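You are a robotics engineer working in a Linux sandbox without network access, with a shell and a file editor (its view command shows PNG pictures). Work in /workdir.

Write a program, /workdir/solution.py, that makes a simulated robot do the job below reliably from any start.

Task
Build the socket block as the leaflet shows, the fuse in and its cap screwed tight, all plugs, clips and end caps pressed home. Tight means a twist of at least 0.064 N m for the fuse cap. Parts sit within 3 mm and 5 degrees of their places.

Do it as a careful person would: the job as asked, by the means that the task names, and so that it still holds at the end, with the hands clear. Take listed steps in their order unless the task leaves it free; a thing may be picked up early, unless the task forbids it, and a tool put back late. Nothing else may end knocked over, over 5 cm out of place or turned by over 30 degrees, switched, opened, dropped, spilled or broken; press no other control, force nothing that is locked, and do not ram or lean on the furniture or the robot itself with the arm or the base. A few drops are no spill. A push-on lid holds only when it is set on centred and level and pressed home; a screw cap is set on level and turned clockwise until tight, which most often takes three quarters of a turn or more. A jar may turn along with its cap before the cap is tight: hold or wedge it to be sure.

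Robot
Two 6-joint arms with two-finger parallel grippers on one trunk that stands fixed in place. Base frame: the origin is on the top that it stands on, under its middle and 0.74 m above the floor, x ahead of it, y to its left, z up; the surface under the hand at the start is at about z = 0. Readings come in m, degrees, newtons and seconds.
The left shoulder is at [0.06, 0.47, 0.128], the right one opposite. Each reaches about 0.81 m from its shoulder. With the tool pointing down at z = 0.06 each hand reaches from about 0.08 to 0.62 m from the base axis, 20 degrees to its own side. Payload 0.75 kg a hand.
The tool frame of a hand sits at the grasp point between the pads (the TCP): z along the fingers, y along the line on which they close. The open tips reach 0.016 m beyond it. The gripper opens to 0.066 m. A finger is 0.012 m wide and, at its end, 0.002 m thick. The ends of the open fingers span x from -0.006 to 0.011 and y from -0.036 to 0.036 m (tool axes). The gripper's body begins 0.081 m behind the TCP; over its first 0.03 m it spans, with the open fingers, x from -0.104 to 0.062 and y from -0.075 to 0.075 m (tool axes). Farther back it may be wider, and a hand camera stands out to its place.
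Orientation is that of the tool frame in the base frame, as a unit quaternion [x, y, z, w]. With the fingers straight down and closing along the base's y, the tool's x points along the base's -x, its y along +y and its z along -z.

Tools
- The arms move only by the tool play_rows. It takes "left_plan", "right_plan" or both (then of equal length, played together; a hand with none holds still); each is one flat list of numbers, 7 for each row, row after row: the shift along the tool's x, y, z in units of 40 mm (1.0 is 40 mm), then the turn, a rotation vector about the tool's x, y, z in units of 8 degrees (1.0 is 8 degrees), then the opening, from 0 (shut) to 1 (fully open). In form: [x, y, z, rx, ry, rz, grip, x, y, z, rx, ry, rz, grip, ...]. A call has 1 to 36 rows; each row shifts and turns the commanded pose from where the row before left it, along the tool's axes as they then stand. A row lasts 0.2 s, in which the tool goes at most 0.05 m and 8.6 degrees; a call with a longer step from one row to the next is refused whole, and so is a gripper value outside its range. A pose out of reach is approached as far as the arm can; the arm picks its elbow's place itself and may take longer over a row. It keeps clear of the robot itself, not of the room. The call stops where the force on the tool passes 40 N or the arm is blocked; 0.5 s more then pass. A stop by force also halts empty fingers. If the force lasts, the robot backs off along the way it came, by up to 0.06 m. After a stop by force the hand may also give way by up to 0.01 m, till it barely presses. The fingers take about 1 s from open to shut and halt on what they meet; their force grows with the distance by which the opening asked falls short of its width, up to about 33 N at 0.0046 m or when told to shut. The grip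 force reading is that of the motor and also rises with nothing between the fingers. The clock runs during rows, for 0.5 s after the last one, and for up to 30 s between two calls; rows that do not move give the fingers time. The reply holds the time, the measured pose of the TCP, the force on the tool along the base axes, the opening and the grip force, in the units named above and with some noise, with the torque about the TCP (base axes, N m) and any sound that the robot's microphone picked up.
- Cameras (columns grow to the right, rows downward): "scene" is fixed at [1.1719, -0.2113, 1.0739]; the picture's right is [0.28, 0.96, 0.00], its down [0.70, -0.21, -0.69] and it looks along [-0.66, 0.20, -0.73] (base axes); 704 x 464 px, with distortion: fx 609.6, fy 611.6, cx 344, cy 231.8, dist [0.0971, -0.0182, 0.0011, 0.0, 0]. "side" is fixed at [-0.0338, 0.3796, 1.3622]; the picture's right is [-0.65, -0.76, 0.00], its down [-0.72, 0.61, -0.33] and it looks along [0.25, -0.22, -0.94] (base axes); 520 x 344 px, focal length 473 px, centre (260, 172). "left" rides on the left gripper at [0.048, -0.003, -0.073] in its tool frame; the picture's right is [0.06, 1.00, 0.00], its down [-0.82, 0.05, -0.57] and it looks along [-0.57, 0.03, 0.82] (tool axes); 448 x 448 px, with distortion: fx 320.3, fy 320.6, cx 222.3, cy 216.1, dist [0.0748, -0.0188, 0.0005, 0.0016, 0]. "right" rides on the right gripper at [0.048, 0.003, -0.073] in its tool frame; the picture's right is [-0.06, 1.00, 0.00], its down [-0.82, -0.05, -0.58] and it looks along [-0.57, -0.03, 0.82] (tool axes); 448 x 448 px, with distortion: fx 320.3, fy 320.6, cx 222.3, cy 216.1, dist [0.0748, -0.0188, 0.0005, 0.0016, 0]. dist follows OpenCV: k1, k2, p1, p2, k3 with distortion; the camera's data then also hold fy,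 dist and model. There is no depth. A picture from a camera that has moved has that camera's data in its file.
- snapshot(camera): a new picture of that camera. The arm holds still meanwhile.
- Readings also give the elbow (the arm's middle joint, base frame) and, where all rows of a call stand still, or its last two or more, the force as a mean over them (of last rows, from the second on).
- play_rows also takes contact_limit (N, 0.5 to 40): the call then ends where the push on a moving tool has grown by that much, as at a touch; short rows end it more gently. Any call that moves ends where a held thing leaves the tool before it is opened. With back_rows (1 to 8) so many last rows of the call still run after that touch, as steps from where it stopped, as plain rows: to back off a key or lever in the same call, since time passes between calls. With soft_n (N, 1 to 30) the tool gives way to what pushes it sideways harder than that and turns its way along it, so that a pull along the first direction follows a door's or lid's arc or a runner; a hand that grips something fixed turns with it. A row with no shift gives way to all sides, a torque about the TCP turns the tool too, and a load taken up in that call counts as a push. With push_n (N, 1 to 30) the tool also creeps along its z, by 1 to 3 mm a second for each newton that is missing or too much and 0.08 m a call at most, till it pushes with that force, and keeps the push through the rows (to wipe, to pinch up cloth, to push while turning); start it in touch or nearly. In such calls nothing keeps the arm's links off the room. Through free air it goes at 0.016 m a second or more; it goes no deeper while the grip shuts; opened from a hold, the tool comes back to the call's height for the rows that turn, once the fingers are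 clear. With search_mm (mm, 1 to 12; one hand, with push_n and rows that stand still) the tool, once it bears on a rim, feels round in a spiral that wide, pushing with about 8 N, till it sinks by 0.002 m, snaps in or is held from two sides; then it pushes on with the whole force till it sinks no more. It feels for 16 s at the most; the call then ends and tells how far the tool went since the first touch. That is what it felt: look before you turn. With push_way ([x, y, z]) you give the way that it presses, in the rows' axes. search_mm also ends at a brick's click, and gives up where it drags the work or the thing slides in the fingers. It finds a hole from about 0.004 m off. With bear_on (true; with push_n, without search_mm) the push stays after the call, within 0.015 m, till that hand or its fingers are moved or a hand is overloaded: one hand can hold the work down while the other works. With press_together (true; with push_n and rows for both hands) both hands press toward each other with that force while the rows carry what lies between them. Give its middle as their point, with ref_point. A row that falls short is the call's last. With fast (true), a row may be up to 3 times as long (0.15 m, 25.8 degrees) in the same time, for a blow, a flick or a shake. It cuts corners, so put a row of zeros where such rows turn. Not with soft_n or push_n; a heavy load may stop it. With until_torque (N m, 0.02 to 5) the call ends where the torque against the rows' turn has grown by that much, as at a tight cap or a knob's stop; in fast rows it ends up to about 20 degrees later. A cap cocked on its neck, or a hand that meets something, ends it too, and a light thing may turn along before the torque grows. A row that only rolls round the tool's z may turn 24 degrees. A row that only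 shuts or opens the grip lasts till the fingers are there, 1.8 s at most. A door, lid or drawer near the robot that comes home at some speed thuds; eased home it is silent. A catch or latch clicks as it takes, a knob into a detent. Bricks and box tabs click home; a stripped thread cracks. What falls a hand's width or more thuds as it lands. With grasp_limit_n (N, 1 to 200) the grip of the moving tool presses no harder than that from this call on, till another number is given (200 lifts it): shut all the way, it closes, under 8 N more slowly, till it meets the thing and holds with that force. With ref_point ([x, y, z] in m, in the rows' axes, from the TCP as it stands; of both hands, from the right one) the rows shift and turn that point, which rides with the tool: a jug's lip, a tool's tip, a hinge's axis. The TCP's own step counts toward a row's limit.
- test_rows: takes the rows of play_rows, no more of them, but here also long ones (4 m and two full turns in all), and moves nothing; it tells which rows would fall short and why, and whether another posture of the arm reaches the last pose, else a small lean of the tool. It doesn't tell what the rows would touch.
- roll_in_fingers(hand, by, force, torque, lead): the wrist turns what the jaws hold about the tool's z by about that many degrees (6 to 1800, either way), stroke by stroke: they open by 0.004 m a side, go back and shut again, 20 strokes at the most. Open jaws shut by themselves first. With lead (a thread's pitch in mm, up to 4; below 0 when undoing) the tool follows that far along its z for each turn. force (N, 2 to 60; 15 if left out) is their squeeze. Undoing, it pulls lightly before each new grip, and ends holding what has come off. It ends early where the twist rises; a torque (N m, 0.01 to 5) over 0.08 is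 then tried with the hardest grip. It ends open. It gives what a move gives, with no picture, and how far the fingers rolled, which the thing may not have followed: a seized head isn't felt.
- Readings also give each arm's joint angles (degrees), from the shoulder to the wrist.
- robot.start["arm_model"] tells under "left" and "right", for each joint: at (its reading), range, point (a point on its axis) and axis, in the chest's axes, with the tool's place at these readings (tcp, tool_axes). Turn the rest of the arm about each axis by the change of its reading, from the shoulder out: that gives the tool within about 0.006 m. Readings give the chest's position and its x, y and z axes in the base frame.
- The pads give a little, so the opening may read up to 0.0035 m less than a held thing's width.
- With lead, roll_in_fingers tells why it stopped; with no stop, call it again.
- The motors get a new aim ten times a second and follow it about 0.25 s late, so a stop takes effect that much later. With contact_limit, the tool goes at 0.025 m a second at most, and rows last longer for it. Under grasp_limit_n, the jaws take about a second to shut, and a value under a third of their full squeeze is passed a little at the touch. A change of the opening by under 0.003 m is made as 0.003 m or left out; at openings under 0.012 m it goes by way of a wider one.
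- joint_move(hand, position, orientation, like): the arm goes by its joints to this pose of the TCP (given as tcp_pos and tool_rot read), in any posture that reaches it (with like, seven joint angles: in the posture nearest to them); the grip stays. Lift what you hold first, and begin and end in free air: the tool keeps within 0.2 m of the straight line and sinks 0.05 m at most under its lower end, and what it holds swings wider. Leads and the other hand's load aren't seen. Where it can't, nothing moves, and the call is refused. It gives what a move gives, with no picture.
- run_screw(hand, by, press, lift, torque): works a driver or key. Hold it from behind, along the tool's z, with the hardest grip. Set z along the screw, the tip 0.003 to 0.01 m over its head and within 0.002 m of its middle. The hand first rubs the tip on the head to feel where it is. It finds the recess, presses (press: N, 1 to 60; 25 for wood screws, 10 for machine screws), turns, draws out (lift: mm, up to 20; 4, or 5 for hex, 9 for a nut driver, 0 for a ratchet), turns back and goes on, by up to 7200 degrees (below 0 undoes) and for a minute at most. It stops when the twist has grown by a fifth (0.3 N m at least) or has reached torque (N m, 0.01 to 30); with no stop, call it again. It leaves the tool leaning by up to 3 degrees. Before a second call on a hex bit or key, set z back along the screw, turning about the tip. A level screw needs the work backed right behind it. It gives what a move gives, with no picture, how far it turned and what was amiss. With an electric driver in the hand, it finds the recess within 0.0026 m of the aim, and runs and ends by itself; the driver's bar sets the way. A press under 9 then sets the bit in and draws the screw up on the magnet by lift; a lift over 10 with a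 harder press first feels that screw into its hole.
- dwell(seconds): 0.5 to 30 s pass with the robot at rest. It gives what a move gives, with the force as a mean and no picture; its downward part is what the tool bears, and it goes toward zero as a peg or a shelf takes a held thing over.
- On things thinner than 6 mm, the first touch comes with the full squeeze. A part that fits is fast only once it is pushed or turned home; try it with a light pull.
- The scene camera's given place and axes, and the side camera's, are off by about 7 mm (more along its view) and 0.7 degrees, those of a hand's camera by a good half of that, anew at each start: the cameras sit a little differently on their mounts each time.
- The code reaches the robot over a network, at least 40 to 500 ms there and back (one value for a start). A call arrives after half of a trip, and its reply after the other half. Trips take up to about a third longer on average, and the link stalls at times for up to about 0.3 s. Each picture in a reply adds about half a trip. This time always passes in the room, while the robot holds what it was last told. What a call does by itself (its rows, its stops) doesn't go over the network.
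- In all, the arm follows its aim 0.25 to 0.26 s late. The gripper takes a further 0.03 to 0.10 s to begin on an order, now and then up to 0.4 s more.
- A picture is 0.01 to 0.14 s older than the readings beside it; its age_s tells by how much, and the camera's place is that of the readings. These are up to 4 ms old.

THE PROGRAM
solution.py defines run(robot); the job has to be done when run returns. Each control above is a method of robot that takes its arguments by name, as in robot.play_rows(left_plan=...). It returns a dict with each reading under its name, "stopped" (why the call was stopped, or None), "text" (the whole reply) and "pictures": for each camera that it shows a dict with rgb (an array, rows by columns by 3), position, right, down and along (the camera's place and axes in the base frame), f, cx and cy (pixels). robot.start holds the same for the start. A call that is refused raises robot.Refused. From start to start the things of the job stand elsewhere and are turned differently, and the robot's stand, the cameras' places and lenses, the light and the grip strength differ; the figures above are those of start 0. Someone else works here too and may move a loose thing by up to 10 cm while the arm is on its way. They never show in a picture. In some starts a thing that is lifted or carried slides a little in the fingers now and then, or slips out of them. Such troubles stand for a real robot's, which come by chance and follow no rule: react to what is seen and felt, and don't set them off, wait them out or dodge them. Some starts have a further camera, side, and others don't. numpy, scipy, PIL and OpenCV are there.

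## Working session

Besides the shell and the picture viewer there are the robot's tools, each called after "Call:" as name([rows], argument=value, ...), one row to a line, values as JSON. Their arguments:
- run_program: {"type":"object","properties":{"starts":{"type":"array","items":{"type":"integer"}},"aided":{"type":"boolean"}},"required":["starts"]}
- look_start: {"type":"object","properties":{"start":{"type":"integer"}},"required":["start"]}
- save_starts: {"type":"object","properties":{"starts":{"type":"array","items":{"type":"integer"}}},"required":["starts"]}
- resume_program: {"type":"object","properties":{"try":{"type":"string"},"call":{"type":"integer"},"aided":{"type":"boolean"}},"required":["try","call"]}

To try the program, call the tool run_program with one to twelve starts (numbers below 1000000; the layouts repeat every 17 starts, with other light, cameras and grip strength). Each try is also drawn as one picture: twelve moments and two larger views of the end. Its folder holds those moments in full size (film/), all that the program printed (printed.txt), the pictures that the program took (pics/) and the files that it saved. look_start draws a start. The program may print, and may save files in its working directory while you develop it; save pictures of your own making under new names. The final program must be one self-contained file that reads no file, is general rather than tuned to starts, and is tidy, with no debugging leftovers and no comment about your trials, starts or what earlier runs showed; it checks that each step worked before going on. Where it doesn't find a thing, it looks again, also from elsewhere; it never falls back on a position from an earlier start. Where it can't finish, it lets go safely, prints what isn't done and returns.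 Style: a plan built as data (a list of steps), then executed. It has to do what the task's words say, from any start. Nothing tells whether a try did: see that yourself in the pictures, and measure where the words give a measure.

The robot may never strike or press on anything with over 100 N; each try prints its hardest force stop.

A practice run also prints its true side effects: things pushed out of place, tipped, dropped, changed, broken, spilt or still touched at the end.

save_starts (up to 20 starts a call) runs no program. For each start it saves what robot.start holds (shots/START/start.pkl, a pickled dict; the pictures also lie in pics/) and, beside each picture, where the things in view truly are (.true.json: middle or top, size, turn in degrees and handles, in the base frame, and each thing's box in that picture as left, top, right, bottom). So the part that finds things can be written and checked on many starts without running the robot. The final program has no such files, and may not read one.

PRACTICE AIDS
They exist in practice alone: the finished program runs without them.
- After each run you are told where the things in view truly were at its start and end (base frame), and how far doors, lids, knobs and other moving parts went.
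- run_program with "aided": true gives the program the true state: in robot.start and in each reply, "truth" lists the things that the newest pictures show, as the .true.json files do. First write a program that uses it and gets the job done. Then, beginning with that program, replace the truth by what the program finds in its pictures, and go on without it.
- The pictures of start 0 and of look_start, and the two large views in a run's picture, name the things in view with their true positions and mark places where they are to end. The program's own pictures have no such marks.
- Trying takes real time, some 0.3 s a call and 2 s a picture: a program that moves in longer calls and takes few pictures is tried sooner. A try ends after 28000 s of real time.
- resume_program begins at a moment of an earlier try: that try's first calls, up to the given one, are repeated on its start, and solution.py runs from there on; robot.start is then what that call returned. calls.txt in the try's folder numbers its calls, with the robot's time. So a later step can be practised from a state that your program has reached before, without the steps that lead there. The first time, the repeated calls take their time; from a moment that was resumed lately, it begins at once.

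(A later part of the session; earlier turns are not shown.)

```bash
cd /workdir; sed -n 1130,1520p tmp/final_solution.py
```

```text
    "seam": ((-0.1, -0.11, 4.9), (0.2, -0.3, 4.8), (0.02, -0.04, 5.3), 0.04, 0.25),
    "black": ((0.19, -0.24, 3.56), (0, 0, 4.17), (0.02, -0.02, 4.54), 0.035, 0.2),
    "grey": ((0.07, -0.09, 4.14), (0.02, -0.04, 4.7), (-0.01, 0, 5.12), 0.03, 0.12),
    "white": ((0.08, -0.12, 4.86), (0.01, -0.04, 5.4), (-0.02, 0, 5.55), 0.03, 0.12),
    "cream": ((0.11, -0.24, 4.71), (0.04, -0.14, 5.35), (0.02, -0.1, 5.45), 0.03, 0.2),
    "red": ((1.01, -0.38, 4.04), (0.89, -0.11, 4.8), (0.35, -0.05, 5.11), 0.05, 0.15),
    "blue": ((-0.16, 0.28, 3.99), (-0.42, 0.43, 4.77), (-0.09, 0.18, 5.05), 0.035, 0.17),
    "green": ((-0.38, -0.49, 3.94), (-0.48, -0.36, 4.74), (-0.17, -0.17, 5.1), 0.04, 0.13),
    "yellow": ((0.22, -1.58, 4.69), (0.17, -1.12, 4.96), (0.14, -0.7, 5.16), 0.035, 0.25),
    "orange": ((0.74, -1.17, 3.86), (0.54, -0.65, 4.49), (0.42, -0.43, 4.9), 0.045, 0.3),
    "purple": ((0.31, 0.18, 4.2), (0.35, 0.52, 4.3), (0.24, 0.47, 4.9), 0.035, 0.16),
    "pink": ((0.56, 0, 4.5), (0.6, 0.13, 4.75), (0.42, 0.16, 5.3), 0.035, 0.14),
    "teal": ((-0.8, -0.08, 4.2), (-0.7, 0, 4.8), (-0.35, -0.01, 5.05), 0.04, 0.16),
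}
GROUNDS = ("table", "board", "pine", "metal", "seam")
SEAM, CLUTTER = 4, 5
# The tint that stands in for a pixel that is too bright for the camera.
BURNT = np.array([0.015, -0.07, 5.43])
BINS = np.array([(-1.5, 0.03, 100), (-1.8, 0.03, 90), (2.8, 0.14, 21)])


def tints(rgb):
    rgb = rgb + 8
    return np.log(np.stack([rgb[..., 0] / rgb[..., 1], rgb[..., 2] / rgb[..., 1], rgb.mean(-1)], -1))


@functools.lru_cache(maxsize=None)
def density(colour):
    """How likely each bin is for a colour."""
    grid = np.stack(np.meshgrid(*(lo + step * (np.arange(n) + 0.5) for lo, step, n in BINS), indexing="ij"), -1).reshape(-1, 3)
    shade, plain, glare, hue, brightness = COLOURS[colour]
    sigmas, total = np.array([hue, hue, brightness]), 0
    for mean in [*np.linspace(shade, plain, 5), *np.linspace(plain, glare, 5)]:
        d2 = (((grid - mean) / sigmas) ** 2).sum(1)
        total = total + (1 + d2 / 8) ** -5.5 + 0.015 * (1 + d2 / 48) ** -5.5
    return (0.1 * total / sigmas.prod()).astype(np.float32)


@functools.lru_cache(maxsize=None)
def evidence_table(colour):
    """From -1 to 1 for each ground and bin: how much a pixel speaks for a part of this colour."""
    own = density(colour)
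    rest = 0.15 * np.max([density(c) for c in COLOURS if c != colour and c not in GROUNDS], axis=0) + 1.0
    table, board, pine, metal, seam = (density(ground) for ground in GROUNDS)
    rows = []
    for behind in (table, board + 0.1 * pine, pine + 0.1 * board, metal, seam + 0.3 * (table + board + pine)):
        rows.append((own - 2 * behind - 0.4 * rest) / (own + 2 * behind + rest))
    return np.array(rows + [np.minimum(rows[0], 0.2) * 0.5], np.float32)


def silhouette(view, solid, mask, value):
    """Paints a solid's outline into the mask."""
    points = solid.points
    if norm(solid.hi - solid.lo) > 120:
        points = np.concatenate([np.linspace(a, b, 12) for a, b in itertools.combinations(points, 2)])
    pixels, depth = view.project(points)
    pixels = pixels[depth > 12]
    if len(pixels) > 2:
        cv2.fillConvexPoly(mask, cv2.convexHull(np.round(np.clip(pixels, -2000, 2000) * 4).astype(np.int32)), value, cv2.LINE_8, 2)


def paint(view, rail, clutter, white):
    """Notes for each pixel what lies behind it on the bare bench, and its balanced colour; returns the balance."""
    ground = np.full((view.height, view.width), CLUTTER, np.uint8)
    layers = {0: [TABLE], 1: BOARD.solids[:1], 2: BOARD.solids[1:], 3: [s.at(rail) for s in RAIL.solids], CLUTTER: clutter}
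    for kind, solids in layers.items():
        for solid in solids:
            silhouette(view, solid, ground, kind)
    sample = view.image[::4, ::4][((ground == 1) & (view.free > 0))[::4, ::4]]
    if len(sample):
        ratios = np.log((sample[:, :2] + 8) / (sample[:, 1:] + 8))
        sample = sample[((ratios > 0.03) & (ratios < 0.7)).all(1)]
    if len(sample) > 60:
        wood = np.median(sample, axis=0)
        share = 1.0 if white is None else len(sample) / (len(sample) + 1500)
        white = wood if white is None else wood ** share * white ** (1 - share)
    if white is not None:
        view.balance = np.float32((150, 118, 84) / white)
        burnt = view.image[..., :2].min(-1) > 248
        ground[burnt & ((ground == 0) | (ground == 2)) & (view.balance[1] < 0.86)] = CLUTTER
        tint = np.where(burnt[..., None], BURNT, tints(view.image * view.balance))
        index = np.clip((tint - BINS[:, 0]) / BINS[:, 1], 0, BINS[:, 2] - 1).astype(int)
        view.bins = np.ravel_multi_index(tuple(np.moveaxis(index, -1, 0)), tuple(BINS[:, 2].astype(int))).astype(np.int32)
    view.ground = np.where((cv2.morphologyEx(ground, cv2.MORPH_GRADIENT, np.ones((3, 3))) > 0) & (ground != CLUTTER), SEAM, ground)
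    return white


class Evidence:
    """What a view says of one colour, leaving out what known bodies explain."""

    def __init__(self, view, colour, known=()):
        self.view, self.colour = view, colour
        self.open = view.free.copy()
        for shape, T in (*known, *view.blockers):
            for solid in shape.solids:
                silhouette(view, solid.at(T), self.open, 0)
        self.map = evidence_table(colour)[view.ground, view.bins] * (self.open > 0)

    def outline(self):
        """A copy of the view whose picture is the evidence."""
        view = copy.copy(self.view)
        view.image = cv2.merge([cv2.GaussianBlur(100 * (1 + evidence_table(self.colour)[view.ground, view.bins]), (0, 0), 1.0)] * 3)
        return view

    def seen(self, point, radius):
        """The share of a ball round the point that the picture shows."""
        ring = point + radius * np.array([(0, 0, 0), (1, 0, 0), (-1, 0, 0), (0, 1, 0), (0, -1, 0)]) @ self.view.pose[:3, :3].T
        pixels, depth = self.view.project(ring)
        return float((self.view.shows(pixels) & (depth > 30)).mean())

    def cover(self, shape, T):
        """The sum of evidence within the body's outline, and the outline's area, in square millimetres."""
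        mask = np.zeros(self.map.shape, np.uint8)
        for solid in shape.solids:
            silhouette(self.view, solid.at(T), mask, 1)
        scale = (self.view.project(T[:3, 3])[1] / self.view.f[0]) ** 2
        return scale * float(self.map[mask > 0].sum()), scale * float((mask & self.open).sum())


SEARCH = np.stack(np.meshgrid(np.arange(-280, 330, 4.0), np.arange(-540, 552, 4.0), (8, 18, 30, 46, 75), indexing="ij"), -1)


def likely_spots(kind, evidences, count):
    """Places where several pictures agree on the part's colour, the strongest first."""
    total, weight = np.zeros(SEARCH.shape[:3], np.float32), np.zeros(SEARCH.shape[:3], np.float32)
    radius = 0.5 * np.sort(kind.half)[:2].mean()
    for e in evidences:
        if e.view.spots is None:
            pixels, depth = e.view.project(SEARCH)
            index = np.flatnonzero(e.view.shows(pixels) & (depth > 50) & (depth < 480))
            usual = float(np.median(np.r_[depth.ravel()[index], 300]))
            e.view.spots = index.astype(np.int32), pixels.reshape(-1, 2)[index].astype(np.float32), usual
        index, pixels, depth = e.view.spots
        if len(index):
            blurred = cv2.GaussianBlur(np.dstack([e.map, e.open.astype(np.float32)]), (0, 0), radius * e.view.f[0] / depth)
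            values = e.view.sample(pixels, blurred)
            total.ravel()[index] += values[:, 0]
            weight.ravel()[index] += values[:, 1]
    merit = total / (weight + 1.0)
    flat, spots = merit.max(2), []
    for _ in range(count):
        i, j = np.unravel_index(flat.argmax(), flat.shape)
        if flat[i, j] < -0.05 + 0.15 * bool(spots):
            break
        spots.append(SEARCH[i, j, merit[i, j].argmax()])
        cv2.circle(flat, (int(j), int(i)), int((kind.half.max() + 8) / 4), -1, -1)
    return spots


def clearest(evidences, point, radius, count):
    """The pictures that show a place best, from differing sides."""
    rated = [(e.seen(point, radius) ** 2 / norm(e.view.pose[:3, 3] - point), e, unit(e.view.pose[:3, 3] - point)) for e in evidences]
    rated, chosen = [r for r in rated if r[0] > 0.3 / 600], []
    while rated and len(chosen) < count:
        best = max(rated, key=lambda r: r[0] * min([1] + [0.3 + 2 * norm(r[2] - c[2]) for c in chosen]))
        chosen.append(best)
        rated = [r for r in rated if r is not best]
    return [c[1] for c in chosen]


@functools.lru_cache(maxsize=None)
def box_attitudes():
    """Orientations of a box that differ in outline, and which of them lie flat on a face."""
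    ups = [(EX, True), (EY, True), (EZ, True)]
    for k in np.arange(40) + 0.5:
        z, a = k / 40, np.pi * (k * 0.618 % 1)
        ups.append((np.array([np.sqrt(1 - z * z) * np.cos(a), np.sqrt(1 - z * z) * np.sin(a), z]), False))
    for (a, b), tilt in itertools.product(itertools.permutations(np.eye(3), 2), (14, 30)):
        ups.append((np.cos(np.radians(tilt)) * a + np.sin(np.radians(tilt)) * b, False))
    found = [(rot(EZ, yaw) @ axes(up, (0.3, 0.5, 0.8)).T, flat)
             for up, flat in ups for yaw in (range(0, 180, 10) if flat else range(0, 360, 20))]
    return np.array([f[0] for f in found]), np.array([f[1] for f in found])


def rough_poses(kind, evidences, spot, count):
    """Poses of the part's body near a spot whose outlines best cover its colour in the pictures."""
    turns, flat = box_attitudes()
    pitch = max(1.2, norm(kind.half) / 11)
    inner, outer = int(norm(kind.half) / pitch) + 1, 9
    cells = pitch * np.array(list(itertools.product(range(-inner, inner + 1), repeat=2)), np.float32)
    offsets = pitch * np.array(list(itertools.product(range(-5, 6), range(-5, 6), range(-5, 6))))
    total = np.zeros((len(turns), len(offsets)), np.float32)
    for e in evidences:
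        frame = axes(spot - e.view.pose[:3, 3], EY)
        line = pitch * np.arange(-inner - outer, inner + outer + 1)
        plane = spot + line[:, None, None] * frame[:, 0] + line[None, :, None] * frame[:, 1]
        pixels, depth = e.view.project(plane)
        patch = e.view.sample(pixels, cv2.GaussianBlur(e.map, (0, 0), 0.4 * pitch * e.view.f[0] / depth.mean()))
        windows = np.lib.stride_tricks.sliding_window_view(patch, (2 * inner + 1,) * 2).reshape(-1, len(cells))
        edges = (frame.T @ turns)[:, :2] * kind.half
        normals = np.stack([-edges[:, 1], edges[:, 0]], -1)
        widths = np.abs(normals @ edges).sum(2) + 1e-6
        inside = (np.abs((normals / widths[:, :, None]).astype(np.float32) @ cells.T) <= 1).all(1)
        i, j = np.clip(np.round(offsets @ frame[:, :2] / pitch).astype(int) + outer, 0, 2 * outer).T
        total += (inside.astype(np.float32) @ windows.T)[:, i * (2 * outer + 1) + j]
    lowest = spot[2] + offsets[:, 2] - (np.abs(turns[:, 2]) @ kind.half)[:, None]
    total = np.where(lowest > -pitch, total * np.where(flat, 1.04, 1.0)[:, None], -np.inf)
    merits, poses = total.max(1), []
    for k in np.argsort(-merits)[:150]:
        boxy = turns[k] * kind.half ** 2 @ turns[k].T
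        if all(norm(boxy - other) > 0.12 * norm(kind.half) ** 2 * max(np.ptp(kind.half) / kind.half.max(), 0.1) for other, _ in poses):
            poses.append((boxy, pose(turns[k], spot + offsets[total[k].argmax()])))
        if len(poses) == count:
            break
    return [T for _, T in poses]


LOOSE, FLAT = spread(5, 5, 5, 10, 10, 10), spread(5, 5, 0.1, 0.1, 0.1, 10)
SURE = 10


def mark_contrast(kind, T, view, blockers):
    """How much brighter the bright points of the part's mark are than the dark ones, or 0 where they do not show."""
    points, eye = apply(T, kind.mark.reshape(-1, 3)), view.pose[:3, 3]
    pixels = view.project(points)[0]
    facing = unit(eye - points[0]) @ T[:3, 2] * np.sign(kind.mark[0, 0, 2])
    if facing < 0.3 or not view.shows(pixels).all() or hidden(points, eye, blockers).any():
        return 0.0
    mark, opposite = view.sample(pixels).reshape(2, -1).mean(1) + 8
    return float(np.clip(np.log(mark / opposite) - 0.15 * kind.is_round, -0.3, 0.3))


class Sighting:
    """A pose of a part, fitted to pictures and rated by them."""

    def __init__(self, kind, T, evidences, blockers, spans=(3, 2), cov=LOOSE):
        self.kind, self.node = kind, Node(T, cov)
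        fit([(e.view, Node(e.view.pose), kind.shape, self.node) for e in evidences], spans, blockers)
        self.T = self.node.T
        covers = np.array([e.cover(kind.shape, self.T) for e in evidences])
        self.fill = 0.4 if kind.colour == "metal" else covers[:, 0].sum() / max(covers[:, 1].sum(), 1)
        self.edges = self.node.share
        self.quality = self.fill + 2 * self.edges
        self.merit = self.node.support - 0.4 * self.node.expected + 0.04 * covers[:, 0].sum()
        if kind.mark is not None and (self.edges > 0.72 or not kind.is_round):
            self.merit += 60 * sum(mark_contrast(kind, self.T, e.view, blockers) for e in evidences)


def outlined(kind, T, evidences, blockers):
    """The pose at which the part's body best follows the border of its colour."""
    node = Node(T, LOOSE)
    fit([(e.outline(), Node(e.view.pose), kind.hull, node) for e in evidences], (6, 4, 3), blockers)
    return node


def nearby(kind, T, evidences, blockers):
    """The best pose for a part that may have shifted by some millimetres from T."""
    starts = [shift(x, y) @ T for x, y in itertools.product((0, -3, 3), repeat=2)]
    return max((Sighting(kind, start, evidences, blockers, (6, 4, 3, 2)) for start in starts), key=lambda s: s.merit).T


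def resting(kind, T):
    """The pose at which the part lies flat on the board or the table, if that is near T."""
    k = np.abs(T[2, :3]).argmax()
    up = T[:3, k] * np.sign(T[2, k])
    level = min((0.0, BOARD_TOP), key=lambda z: abs(z + kind.half[k] - T[2, 3]))
    if angle_between(up, EZ) < 12 and abs(level + kind.half[k] - T[2, 3]) < 4:
        return pose(rotv(unit(np.cross(up, EZ)) * angle_between(up, EZ)) @ T[:3, :3], (*T[:2, 3], level + kind.half[k]))
    return None


def refined(kind, T, evidences, blockers, spans=(3, 2)):
    """A sighting near T; one that lies flat is preferred where it explains the pictures as well."""
    free = Sighting(kind, T, evidences, blockers, spans)
    flat = resting(kind, free.T)
    if flat is not None:
        flat = Sighting(kind, flat, evidences, blockers, spans, FLAT)
        if flat.merit > free.merit - 0.03 * free.node.expected:
            return flat
    return free


def weigh(kind, merits):
    """The best of the ways round that a part may lie, and its lead over each way as counted from it."""
    best, ways = int(np.argmax(merits)), kind.lookalikes
    others = [next((m for m, S in zip(merits, ways) if kind.agree(ways[best] @ R, S)), -np.inf) for R in ways]
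    return best, np.minimum(merits[best] - np.array(others), 2 * SURE)


def is_sure(leads):
    return np.min(leads[1:], initial=np.inf) >= SURE


def identify(kind, T, evidences, blockers, leads=0):
    """The likeliest way round that the part lies in this place, given the leads of T over the other ways so far."""
    tries = [Sighting(kind, T @ pose(R), evidences, blockers, (4, 3) if np.abs(np.abs(R) @ kind.half - kind.half).max() > 1 else (3,))
             if not kind.stands or R[2, 2] > 0 or abs(T[2, 2]) < 0.8 else None for R in kind.lookalikes]
    best, leads = weigh(kind, np.array([s.merit if s else -np.inf for s in tries]) - leads)
    found = refined(kind, tries[best].T, evidences, blockers)
    found.leads = leads
    return found


def examine(kind, evidences, spot, blockers):
    """The best sighting of a part near a spot."""
    chosen = clearest(evidences, spot, norm(kind.half), 5)
    if len(chosen) < 2:
        return None
    nodes = [outlined(kind, T, chosen, blockers) for T in rough_poses(kind, chosen, spot, 4)]
    T = max(nodes, key=lambda n: sum(e.cover(kind.hull, n.T)[0] for e in chosen) * (0.5 + n.share)).T
    return identify(kind, pose(axes(T[:3, 2], EZ + 0.01), T[:3, 3]) if kind.is_round else T, chosen, blockers)


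def fuse_likeness(views, centres, axis):
    """From 0 to 1: how much the pictures show, at each of the centres, a short pale rod or the top of one that stands."""
    stands = abs(axis[2]) > 0.8
    if stands:
        inner, across = np.tile(16 * axis * np.sign(axis[2]), (4, 1)), np.array([rot(EZ, a) @ EX for a in (0, 45, 90, 135)])
    else:
        inner, across = np.outer((-13, -6, 0, 6, 13, -20.5, 20.5), axis), unit(np.cross(axis, EZ))
    probes = np.stack([inner, inner - 5.7 * across, inner + 5.7 * across], 1)
    total, count = np.zeros(len(centres)), np.full(len(centres), 0.5)
    for view in views:
        seen = np.flatnonzero(view.shows(view.project(centres)[0]))
        if len(seen):
            rgb = view.sample(view.project(centres[seen, None, None] + probes)[0])
            ridge = np.minimum(2.5 * np.linalg.norm(rgb[:, :, :1] - rgb[:, :, 1:], axis=-1).min(-1) / (rgb.mean((2, 3)) + 60), 1)
            form = 0.7 * ridge.mean(1) ** 2 if stands else ridge[:, :5].mean(1) - 0.7 * ridge[:, 5:].mean(1)
            total[seen] += form * paleness(view, rgb[:, 1:4, 0].mean(1))
            count[seen] += 1
    return total / count


def paleness(view, rgb):
    return np.exp(-0.5 * ((tints(view.balance * rgb)[:, :2] - (0.02, -0.06)) ** 2).sum(1) / 0.09 ** 2)


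def fuse_guesses(views, solids):
    """Poses in which the fuse may lie or stand on the solids or the table, the likeliest first."""
    plane = np.stack(np.meshgrid(np.arange(-280, 330, 2.0), np.arange(-540, 552, 2.0), 0), -1).reshape(-1, 3)
    levels = (plane + z * EZ for z in np.arange(3, 70, 2.5))
    places = np.concatenate([level[np.abs(clearance(level, solids, 7) - 3.5) < 1.8] for level in levels])
    guesses = []
    for rise, top, count, ways in ((0, 0, 8, [rot(EZ, a) @ EX for a in range(0, 180, 15)]), (13, 29, 40, [EZ])):
        pixels = (view.project(places + top * EZ)[0] for view in views)
        votes = sum(view.shows(p) * np.sign(paleness(view, view.sample(p)) - 0.2) for view, p in zip(views, pixels))
        centres = places[votes > 1] + rise * EZ
        for axis in ways:
            merits = fuse_likeness(views, centres, axis)
            guesses += [(merits[k], pose(axes(axis, (1, 1, 1)), centres[k])) for k in np.argsort(-merits)[:count]]
    return [T for _, T in sorted(guesses, key=lambda guess: -guess[0])]


def search_fuse(kind, views, known):
    """The best sighting of the fuse, which is too thin to be found by its colour, or None."""
    blockers = [*known, (BOARD, np.eye(4)), (RAIL, np.eye(4))]
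    solids, evidences = [solid.at(T) for shape, T in blockers for solid in shape.solids], [Evidence(view, kind.colour) for view in views]
    labels = [apply(T, np.array([0, y, 22])) for shape, T in known for y in (-17, 17)]
    found = []

    def possible(T, taken):
        core = apply(T, np.outer(np.linspace(-13, 13, 7), EZ))
        return clearance(core, solids).min() > 0.5 and all(norm(T[:3, 3] - place) > 6 for place in labels + taken)

    def sighted(T, blockers, spans):
        chosen = clearest(evidences, T[:3, 3], 16, 5)
        if len(chosen) > 1:
            sighting = Sighting(kind, T, chosen, blockers, spans)
            sighting.quality = 2 * sighting.edges + fuse_likeness(views, sighting.T[None, :3, 3], sighting.T[:3, 2])[0] - 0.5
            yield sighting

    for T in fuse_guesses(views, solids):
        if len(found) < 14 and possible(T, [s.T[:3, 3] for s in found if s.quality < 1.1]):
            found += [s for s in sighted(T, (), (4, 3, 2)) if possible(s.T, [])]
    for T in [FUSE_STORED] + [T @ FUSE_SEATED for shape, T in known if shape is KINDS["switch module"].shape]:
        found += [s for s in sighted(T, blockers, (3, 2)) if norm(gap(T, s.T)[:2]) < 2]
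    return max(found, key=lambda s: s.quality, default=None)


def intrudes(kind, T, known):
    """Whether a part at this pose would lie well inside one of the known bodies."""
    solids = [solid.at(P) for shape, P in known for solid in shape.solids]
    return (clearance(apply(T, 0.6 * corners(-kind.half, kind.half)), solids) < 0).mean() > 0.45


def search(kind, views, known):
    """The best sighting of a part that is none of the known bodies, or None; one of which little shows counts for less."""
    if kind is KINDS["fuse"]:
        return search_fuse(kind, views, known)
    evidences = [Evidence(view, kind.colour, known) for view in views]
    best, top = None, -np.inf
    for spot in likely_spots(kind, evidences, 4):
        found = examine(kind, evidences, spot, [*known, (BOARD, np.eye(4))])
        rating = -np.inf if found is None or intrudes(kind, found.T, known) else found.quality - 12 / (found.node.expected + 5)
        if rating > top:
            best, top = found, rating
        if top > 2.05:
            break
    return best
```

```bash
cd /workdir; sed -n 1520,1900p tmp/final_solution.py
```

```text
# ---------------------------------------------------------------- the work cell: seeing and moving

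# Where the left camera looks (x, y) and which way it faces; the right one mirrors that.
SURVEY = ((180, 420, 150), (120, 180, 120), (-120, 180, 90), (0, 180, 60), (-60, 300, 0), (-120, 90, 0), (0, 420, -60),
          (180, 420, -90), (-120, 420, -90), (60, 150, -90), (120, 300, -180))
RAIL_PLAY = np.array([1.6, 1.4, 0.6])


@functools.lru_cache(maxsize=None)
def gripper_skin(width, sweep=0.0):
    """Points on the gripper, and the room that each needs beyond the fingertips'."""
    solids = make_gripper(width, sweep)
    spacings = (4, 13, 4, 13, 22, 18, 40)
    skins = [solid.skin(spacing) for solid, spacing in zip(solids, spacings)]
    return np.concatenate(skins), np.concatenate([np.full(len(s), min(0.4 * (d - 4), 7)) for s, d in zip(skins, spacings)])


class Part:
    """One part of the kit: T is its pose where it rests, grasp the tool's pose in its frame while it is held.

    leads tells how strongly the pictures so far speak against each other way round that it might lie.
    It is placed once it is in its slot, and fast once it is home there.
    """

    def __init__(self, name):
        self.name, self.kind = name, KINDS[name]
        self.T = self.grasp = self.last = self.carrier = self.place = None
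        self.placed = self.fast = False
        self.leads = np.zeros(len(self.kind.lookalikes))
        self.failures, self.retries, self.turned = [], 0, 0

    @property
    def body(self):
        return self.kind.shape, self.T

    def solids(self):
        return [solid.at(self.T) for solid in self.kind.shape.solids]

    def lose(self, T):
        """Notes that the part was last at T and is no longer known to be anywhere."""
        self.last, self.T, self.leads = T[:3, 3], None, 0 * self.leads
        self.placed = self.fast = False


class Cell:
    """Both arms, and what is known of the table."""

    def __init__(self, robot):
        self.robot = robot
        self.calibration = Calibration(find_base(View(robot.start["pictures"]["scene"])))
        self.arms = [Arm(robot, hand, self.calibration) for hand in HANDS]
        self.arms[0].partner, self.arms[1].partner = self.arms[::-1]
        self.rail = np.eye(4)
        self.parts, self.surveys = [], 0
        self.white = dict.fromkeys(HANDS)

    @property
    def clutter(self):
        return SURROUNDINGS + [solid.at(self.arms[0].base) for solid in ROBOT_FEET]

    def resting(self, but=()):
        return [part for part in self.parts if part.T is not None and part not in but]

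    def obstacles(self, arm=None, but=()):
        """All that stands on the table, and the other arm if one is named."""
        solids = BOARD.solids + [solid.at(self.rail) for solid in RAIL.solids] + self.clutter
        return sum((part.solids() for part in self.resting(but)), solids + (arm.partner.solids() if arm else []))

    def bodies(self, but=()):
        """The parts, at rest or in a hand, as (shape, pose)."""
        held = [(arm.held.kind.shape, arm.load) for arm in self.arms if arm.held is not None and arm.held not in but]
        return [part.body for part in self.resting(but)] + held

    def room(self, arm, path, solids):
        """The clearance of the hand and its load at each of the joint angles."""
        points, pad = gripper_skin(round(max(arm.width, arm.opening)))
        if arm.held is not None:
            load = apply(inv(arm.held.grasp), arm.held.kind.skin)
            points, pad = np.r_[points, load], np.r_[pad, np.zeros(len(load))]
        return np.where(arm.chain.allows(path), (clearance(apply(arm.place(path), points), solids) - pad).min(-1), -1)

    def detours(self, arm, tools, many):
        """Yields stops to go by between two poses of the tool, the plainest first."""
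        yield []
        for lift in (25, 60, 110, 170):
            a, b = (arm.solve(shift(z=tools[:, 2, 3].max() + lift - T[2, 3]) @ T) for T in tools)
            yield from ([a], [b], [a, b])
        (a, b), rest = arm.solve(tools @ shift(z=-60)), self.rest(arm)
        yield from ([a], [b], [a, b], [rest], [a, rest], [rest, b], [a, rest, b])
        for steps in np.random.default_rng(0).uniform((-90, -90, 0), (90, 90, 150), (150 * many, 2, 3)):
            yield [arm.solve(shift(*step) @ T @ shift(z=-25)) for step, T in zip(steps, tools)]

    def route(self, arm, goal, margin=14, many=False):
        """Stops of a free way from the arm's joints to the goal's, or None."""
        solids = self.obstacles(arm)
        ends = np.array([arm.q, goal])
        tools = arm.place(ends)
        wanted = np.minimum(self.room(arm, ends, solids) - 1, margin)
        for vias in self.detours(arm, tools, many):
            stops = [arm.q, *vias, goal]
            if not np.isnan(stops).any():
                path = arm.spaced(stops, 16, 7)
                away = np.linalg.norm(arm.place(path)[:, None, :3, 3] - tools[:, :3, 3], axis=2)
                if (self.room(arm, path, solids) > np.minimum((wanted + 0.15 * away).min(1), margin)).all():
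                    return stops
        return None

    def travel(self, arm, goal, still=1):
        """Takes an arm to joint angles through free air; the other arm makes way if it can."""
        if np.isnan(goal).any():
            raise Trouble(f"the {arm.hand} arm does not reach")
        for _ in range(2):
            if arm.calls > 10:
                arm.regain_aim()
            stops, other = self.route(arm, goal), arm.partner
            if stops is None and not other.parked and other.held is None and self.route(other, self.rest(other)):
                self.park(other)
                stops = self.route(arm, goal)
            stops = stops or self.route(arm, goal, 14, True) or self.route(arm, goal, 5, True)
            if stops is None:
                raise Trouble(f"no free way for the {arm.hand} arm")
            if arm.follow(arm.spaced(stops), still):
                raise Trouble(f"the {arm.hand} arm met something")
            if np.abs(arm.q - goal).max() < 4:
                return
            arm.calls = np.inf
        raise Trouble(f"the {arm.hand} arm does not get where it is sent")

    def rest(self, arm):
        return np.array([-22.0 * arm.side, -88, 80, 0, 98, 0])

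    def park(self, arm):
        if not arm.parked:
            self.travel(arm, self.rest(arm), 0)
            arm.parked = True

    def register(self, view, guess=None, wide=False):
        """Fits the picture's camera to the board and the rail, from what the readings lead one to expect."""
        node, H = self.calibration.camera(view.arm, view.q)
        blockers = self.bodies()
        if wide:
            guess = find_camera(view, node.T, node.cov, [(BOARD, np.eye(4)), (RAIL, self.rail)], blockers).T
        node.T = node.T if guess is None else guess
        node.rail = Node(self.rail, spread(0.4, 0.4, 0.01, 0.01, 0.01, 0.12))
        fit([(view, node, BOARD, Node(np.eye(4))), (view, node, RAIL, node.rail)], (6, 4, 3, 2), blockers)
        error = gap(node.T, node.prior)
        node.surprise = float(np.sqrt(error @ node.info @ error))
        node.trusted = node.support > 25 and node.share > 0.45 and node.surprise < 6
        return node, H

    def recapture(self, view):
        """Registers a picture on the guess that the board has been pushed; None if that does not explain it."""
        cov = self.calibration.cov.copy()
        self.calibration.loosen(8, 1.0)
        node, H = self.register(view, wide=True)
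        if node.trusted and node.share > 0.6:
            return node, H
        self.calibration.cov = cov
        return None

    def locate(self, view, guess=None):
        """Sets the picture's camera pose, and learns from it."""
        node, H = self.register(view)
        if guess is not None:
            node = max(node, self.register(view, guess)[0], key=lambda n: n.support * n.trusted)
        elif node.expected > 150 and not node.trusted:
            node, H = self.recapture(view) or (node, H)
        if node.trusted:
            self.calibration.learn(node, H)
        if node.trusted and guess is None and node.rail.share > 0.5:
            x, y, yaw = np.clip(gap(node.rail.T, np.eye(4))[[0, 1, 5]], -RAIL_PLAY, RAIL_PLAY)
            self.rail = shift(x, y) @ turn(EZ, yaw)
        view.node, view.pose = node, node.T if node.trusted else node.prior
        return view

    def develop(self, view):
        upper_arms = [arm.links(view.q if arm is view.arm else arm.q)[0] for arm in self.arms]
        self.white[view.arm.hand] = paint(view, self.rail, self.clutter + upper_arms, self.white[view.arm.hand])
        return view

    def calibrate(self, views):
        """Finds the arms' errors from pictures of which no camera pose is known yet, the clearest first."""
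        found = [(view, self.register(view, wide=True)[0]) for view in views]
        found.sort(key=lambda pair: -pair[1].share * min(pair[1].support, 300))
        for view, node in found:
            self.locate(view, node.T)
        for _ in range(2):
            self.calibration.forget()
            for view, _ in found:
                self.locate(view, view.pose)

    def sights(self, arm, point, distance, leans):
        """Joint angles that show the point above the fingertips, with the ways that the camera faces and the tool's leans."""
        ray = apply(arm.mount, distance * unit(np.array([0, -0.28, 1])))
        bearings, leans = np.array(list(itertools.product(range(-180, 180, 10), leans))).T
        T = np.tile(np.eye(4), (len(leans), 1, 1))
        T[:, :3, :3] = spins(2, bearings) @ spins(1, -leans) @ DOWN
        T[:, :3, 3] = point - T[:, :3, :3] @ ray
        q = arm.solve(T)
        reached = ~np.isnan(q).any(1)
        return q[reached], bearings[reached], leans[reached]

    def look_from(self, arm, choices):
        """A picture from the first of these joint angles that is free, or None."""
        solids = self.obstacles(arm)
        for q in itertools.islice((q for q in choices if self.room(arm, q, solids) > 14), 25):
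            if self.route(arm, q) is not None:
                self.travel(arm, q, 2)
                return arm.snap()
        return None

    def look(self, arm, point, distance, bearing, lean=0):
        arm.opening = OPEN
        q, bearings, leans = self.sights(arm, np.asarray(point, float), distance, (0, 15, -15, 30, 45))
        return self.look_from(arm, q[np.argsort(np.abs(wrap(bearings - bearing)) + 3 * np.abs(leans - lean))])

    def survey(self):
        """Pictures of the whole table from both hands, each time from other sides."""
        views, aside = [], (0, 35, -35)[self.surveys % 3]
        self.surveys += 1
        for arm in self.arms:
            self.park(arm.partner)
            looks = [self.look(arm, (x, y * arm.side, BOARD_TOP), 340, (bearing + aside) * arm.side, -15) for x, y, bearing in SURVEY]
            views += filter(None, looks)
            self.park(arm)
        self.calibrate(views)
        return [self.develop(view) for view in views]

    def seek(self, part, views):
        found = search(part.kind, views, self.bodies([part]))
        part.T = found.T if found and found.quality > 1.3 else None

    def find_all(self, parts, views):
        """Seeks each part, and fits it anew once its neighbours are known; one that lies inside another is sought again."""
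        for part in parts:
            self.seek(part, views)
        for k, part in enumerate(parts):
            if part.T is None or intrudes(part.kind, part.T, self.bodies(parts[k:])):
                self.seek(part, views)
            if part.T is not None:
                known = self.bodies([part])
                evidences = clearest([Evidence(view, part.kind.colour, known) for view in views], part.T[:3, 3], norm(part.kind.half), 8)
                part.T = identify(part.kind, part.T, evidences, [*known, (BOARD, np.eye(4))]).T


# ---------------------------------------------------------------- grasps and regrasps

TIP, PAD_MIDDLE = 16.0, 3.0
PAD = shift(PAD_MIDDLE, 0, 8)
NARROW, SHALLOW = 2.5, 6.5
# The tool's tilt that costs as much as half a hand-over, and the elbow's bend below which a pose costs more.
Needs = collections.namedtuple("Needs", "lean bend")
CASUAL = Needs(60, 0)


def room_of(tools, widths, sweep, solids, table=True):
    """The clearance of the gripper at each of the poses."""
    out = np.empty(len(tools))
    for width in np.unique(widths):
        points, pad = gripper_skin(float(width), min(sweep, (OPEN - width) / 2))
        chosen = widths == width
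        out[chosen] = (clearance(apply(tools[chosen], points), solids, 12, table) - pad).min(-1)
    return out


@functools.lru_cache(maxsize=None)
def grasps_of(kind):
    """The ways to hold a kind of part: the tool's poses in its frame, the widths, and the costs."""
    rows = []
    for k in kind.jaws:
        i, j = (k + 1) % 3, (k + 2) % 3
        middle, width = kind.span(k)
        for angle, flip in itertools.product(range(0, 360, 15), (1, -1)):
            along = np.cos(np.radians(angle)) * np.eye(3)[i] + np.sin(np.radians(angle)) * np.eye(3)[j]
            R = axes(along, flip * np.eye(3)[k])
            length, breadth = (1 / np.abs(R[:, n] / kind.half).max() for n in (2, 0))
            square = angle % 90 == 0
            deepest = max(2 * length - 3.5, length + 2)
            depths = {length + 3, length + 6} if k == 2 else {min(d, deepest) for d in (10, 17, 25)[:3 - kind.stands]}
            depths |= {SHALLOW} if square and k < 2 and length > 12 else set()
            asides = (0, breadth - 5.5, 5.5 - breadth) if square and breadth > 8.5 and k < 2 else (0,)
            for depth, aside in itertools.product(depths, asides):
                place = middle + (depth - length - TIP) * along + (aside - PAD_MIDDLE) * R[:, 0]
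                cost = 0.1 * max(0, 17 - depth) + 0.04 * abs(aside) + 0.2 * (not square) + 0.15 * max(0, width / 2 - 25)
                cost += (k == 2) + 3 * (depth == SHALLOW and length > 12)
                rows += [(turn(EZ, spin) @ pose(R, place), width, cost) for spin in (range(0, 180, 30) if kind.is_round else (0,))]
    T, width, cost = (np.array(column) for column in zip(*rows))
    keep = room_of(T, width + 1.2, 0.0, kind.shape.solids, False) > 0.3
    return T[keep], width[keep], cost[keep]


@functools.lru_cache(maxsize=None)
def slanting_grasps_of(kind):
    """The same for fingers that meet the part at a slant, so that it turns between them as they shut."""
    T, _, cost = grasps_of(kind)
    slants = np.array([-26, -13, 13, 26])
    T = np.concatenate([T @ PAD @ turn(EX, slant) @ inv(PAD) for slant in slants])
    width, cost = np.ceil([gape(kind, grasp) for grasp in T]), (cost + np.abs(slants[:, None]) / 13).ravel()
    keep = width < OPEN - 2 * NARROW
    return T[keep], width[keep], cost[keep]


def gape(kind, grasp):
    """The opening in which the part just fits between the fingers."""
    x, y, z = apply(inv(grasp), kind.skin).T
    return max(width_of(kind, grasp), 2 * np.abs(y[(np.abs(x - PAD_MIDDLE) < 6 + 0.3 * (TIP - z)) & (z < TIP)]).max(initial=0))


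def pinched(kind, grasp):
    """The nearest grasp in which the part lies flat and in the middle between the fingers."""
    P = inv(grasp)
    if kind.is_round:
        P = P @ turn(EZ, heading(P[1, :3]))
    k = np.abs(P[1, :3]).argmax()
    normal = P[:3, k] * np.sign(P[1, k])
    R, middle = rotv(unit(np.cross(normal, EY)) * angle_between(normal, EY)) @ P[:3, :3], kind.span(k)[0]
    return inv(pose(R, apply(P, middle) * (1, 0, 1) - R @ middle))


def width_of(kind, grasp):
    return kind.span(np.abs(grasp[:3, 1]).argmax())[1]


def posture_cost(q):
    """Grows towards the stretched and the folded arm, the straight wrist and the ends of the rolls; infinite out of reach."""
    cost = (np.maximum(35 - q[..., 2], 0) / 20) ** 2 + (np.maximum(q[..., 2] - 128, 0) / 8) ** 2 + (np.maximum(40 - q[..., 4], 0) / 20) ** 2
    return np.nan_to_num(cost + (q[..., 3] / 110) ** 2 + (q[..., 5] / 200) ** 4, nan=np.inf)


def strain(q, needs):
    """The cost of working with a stretched arm."""
    return (np.nan_to_num(np.maximum(needs.bend - q[..., 2], 0)) / 7) ** 2


@functools.lru_cache(maxsize=None)
def meeting_places():
    turns = Rotation.random(2500, random_state=0).as_matrix()
    return np.array([pose(R, (260 + 40 * (k % 3), 50 * (k // 3 % 3 - 1), 190 + 50 * (k // 9 % 2))) for k, R in enumerate(turns)])


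def meeting(cell, holder, grasp, approach):
    """A pose in the air for a held part at which the other arm can take these poses in the part's frame."""
    places, other = cell.calibration.base @ meeting_places(), holder.partner
    own, others = holder.solve(places @ grasp), [other.solve(places @ T) for T in approach]
    cost = posture_cost(own) + posture_cost(holder.solve(places @ grasp @ shift(z=-50))) + sum(posture_cost(q) for q in others)
    solids = cell.obstacles()
    for k in np.argsort(cost)[:25]:
        if np.isfinite(cost[k]) and all(np.abs(q[k] - others[0][k]).max() < 60 for q in others):
            tools = places[k] @ np.array([grasp, *approach])
            links = holder.links(own[k])
            if (room_of(tools, np.full(len(tools), OPEN), 0.0, solids) > 4.9).all() and \
                    (room_of(tools[1:], np.full(len(approach), OPEN), 0.0, links) > 4.9).all():
                return places[k]
    return None


def resting_places(cell, part):
    """Poses on the table between the arms in which the part lies still."""
    kind, base, solids = part.kind, cell.calibration.base, cell.obstacles(but=[part])
    ups = [EZ] if kind.stands else [EZ, -EZ] if kind.is_round else [EX, -EX, EY, -EY, -EZ]
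    found = []
    for up, (x, level), aside in itertools.product(ups, ((-74, BOARD_TOP), (-155, 0)), (0, -45, 45)):
        height = np.abs(up) @ kind.half
        if height < 1.9 * np.sort(kind.half * (1 - np.abs(up)))[1]:
            poses = np.array([pose(rot(EZ, yaw) @ axes(up, (1, 1, 1) if kind.is_round else np.roll(up, 1)).T,
                                   (x, base[1, 3] + aside, level + height)) for yaw in range(0, 1 if kind.is_round else 360, 30)])
            room = clearance(apply(poses, kind.skin), solids[1:], table=False).min(-1)
            if not (aside and any(norm(T[:3, 3] - (x, base[1, 3], level + height)) < 1 for T in found)):
                found += list(poses[room > 4])
    return found


class Holds:
    """What it costs to hold a part at its stations, which are its goals, the places to rest it, and the place where it lies.

    A hold is an arm and a grasp. The costs are hopeful until a station has been checked for collisions.
    later is a pose to which the part is slid from its goal.
    """

    def __init__(self, cell, part, grasps, goals, needs, later=None, rests=()):
```

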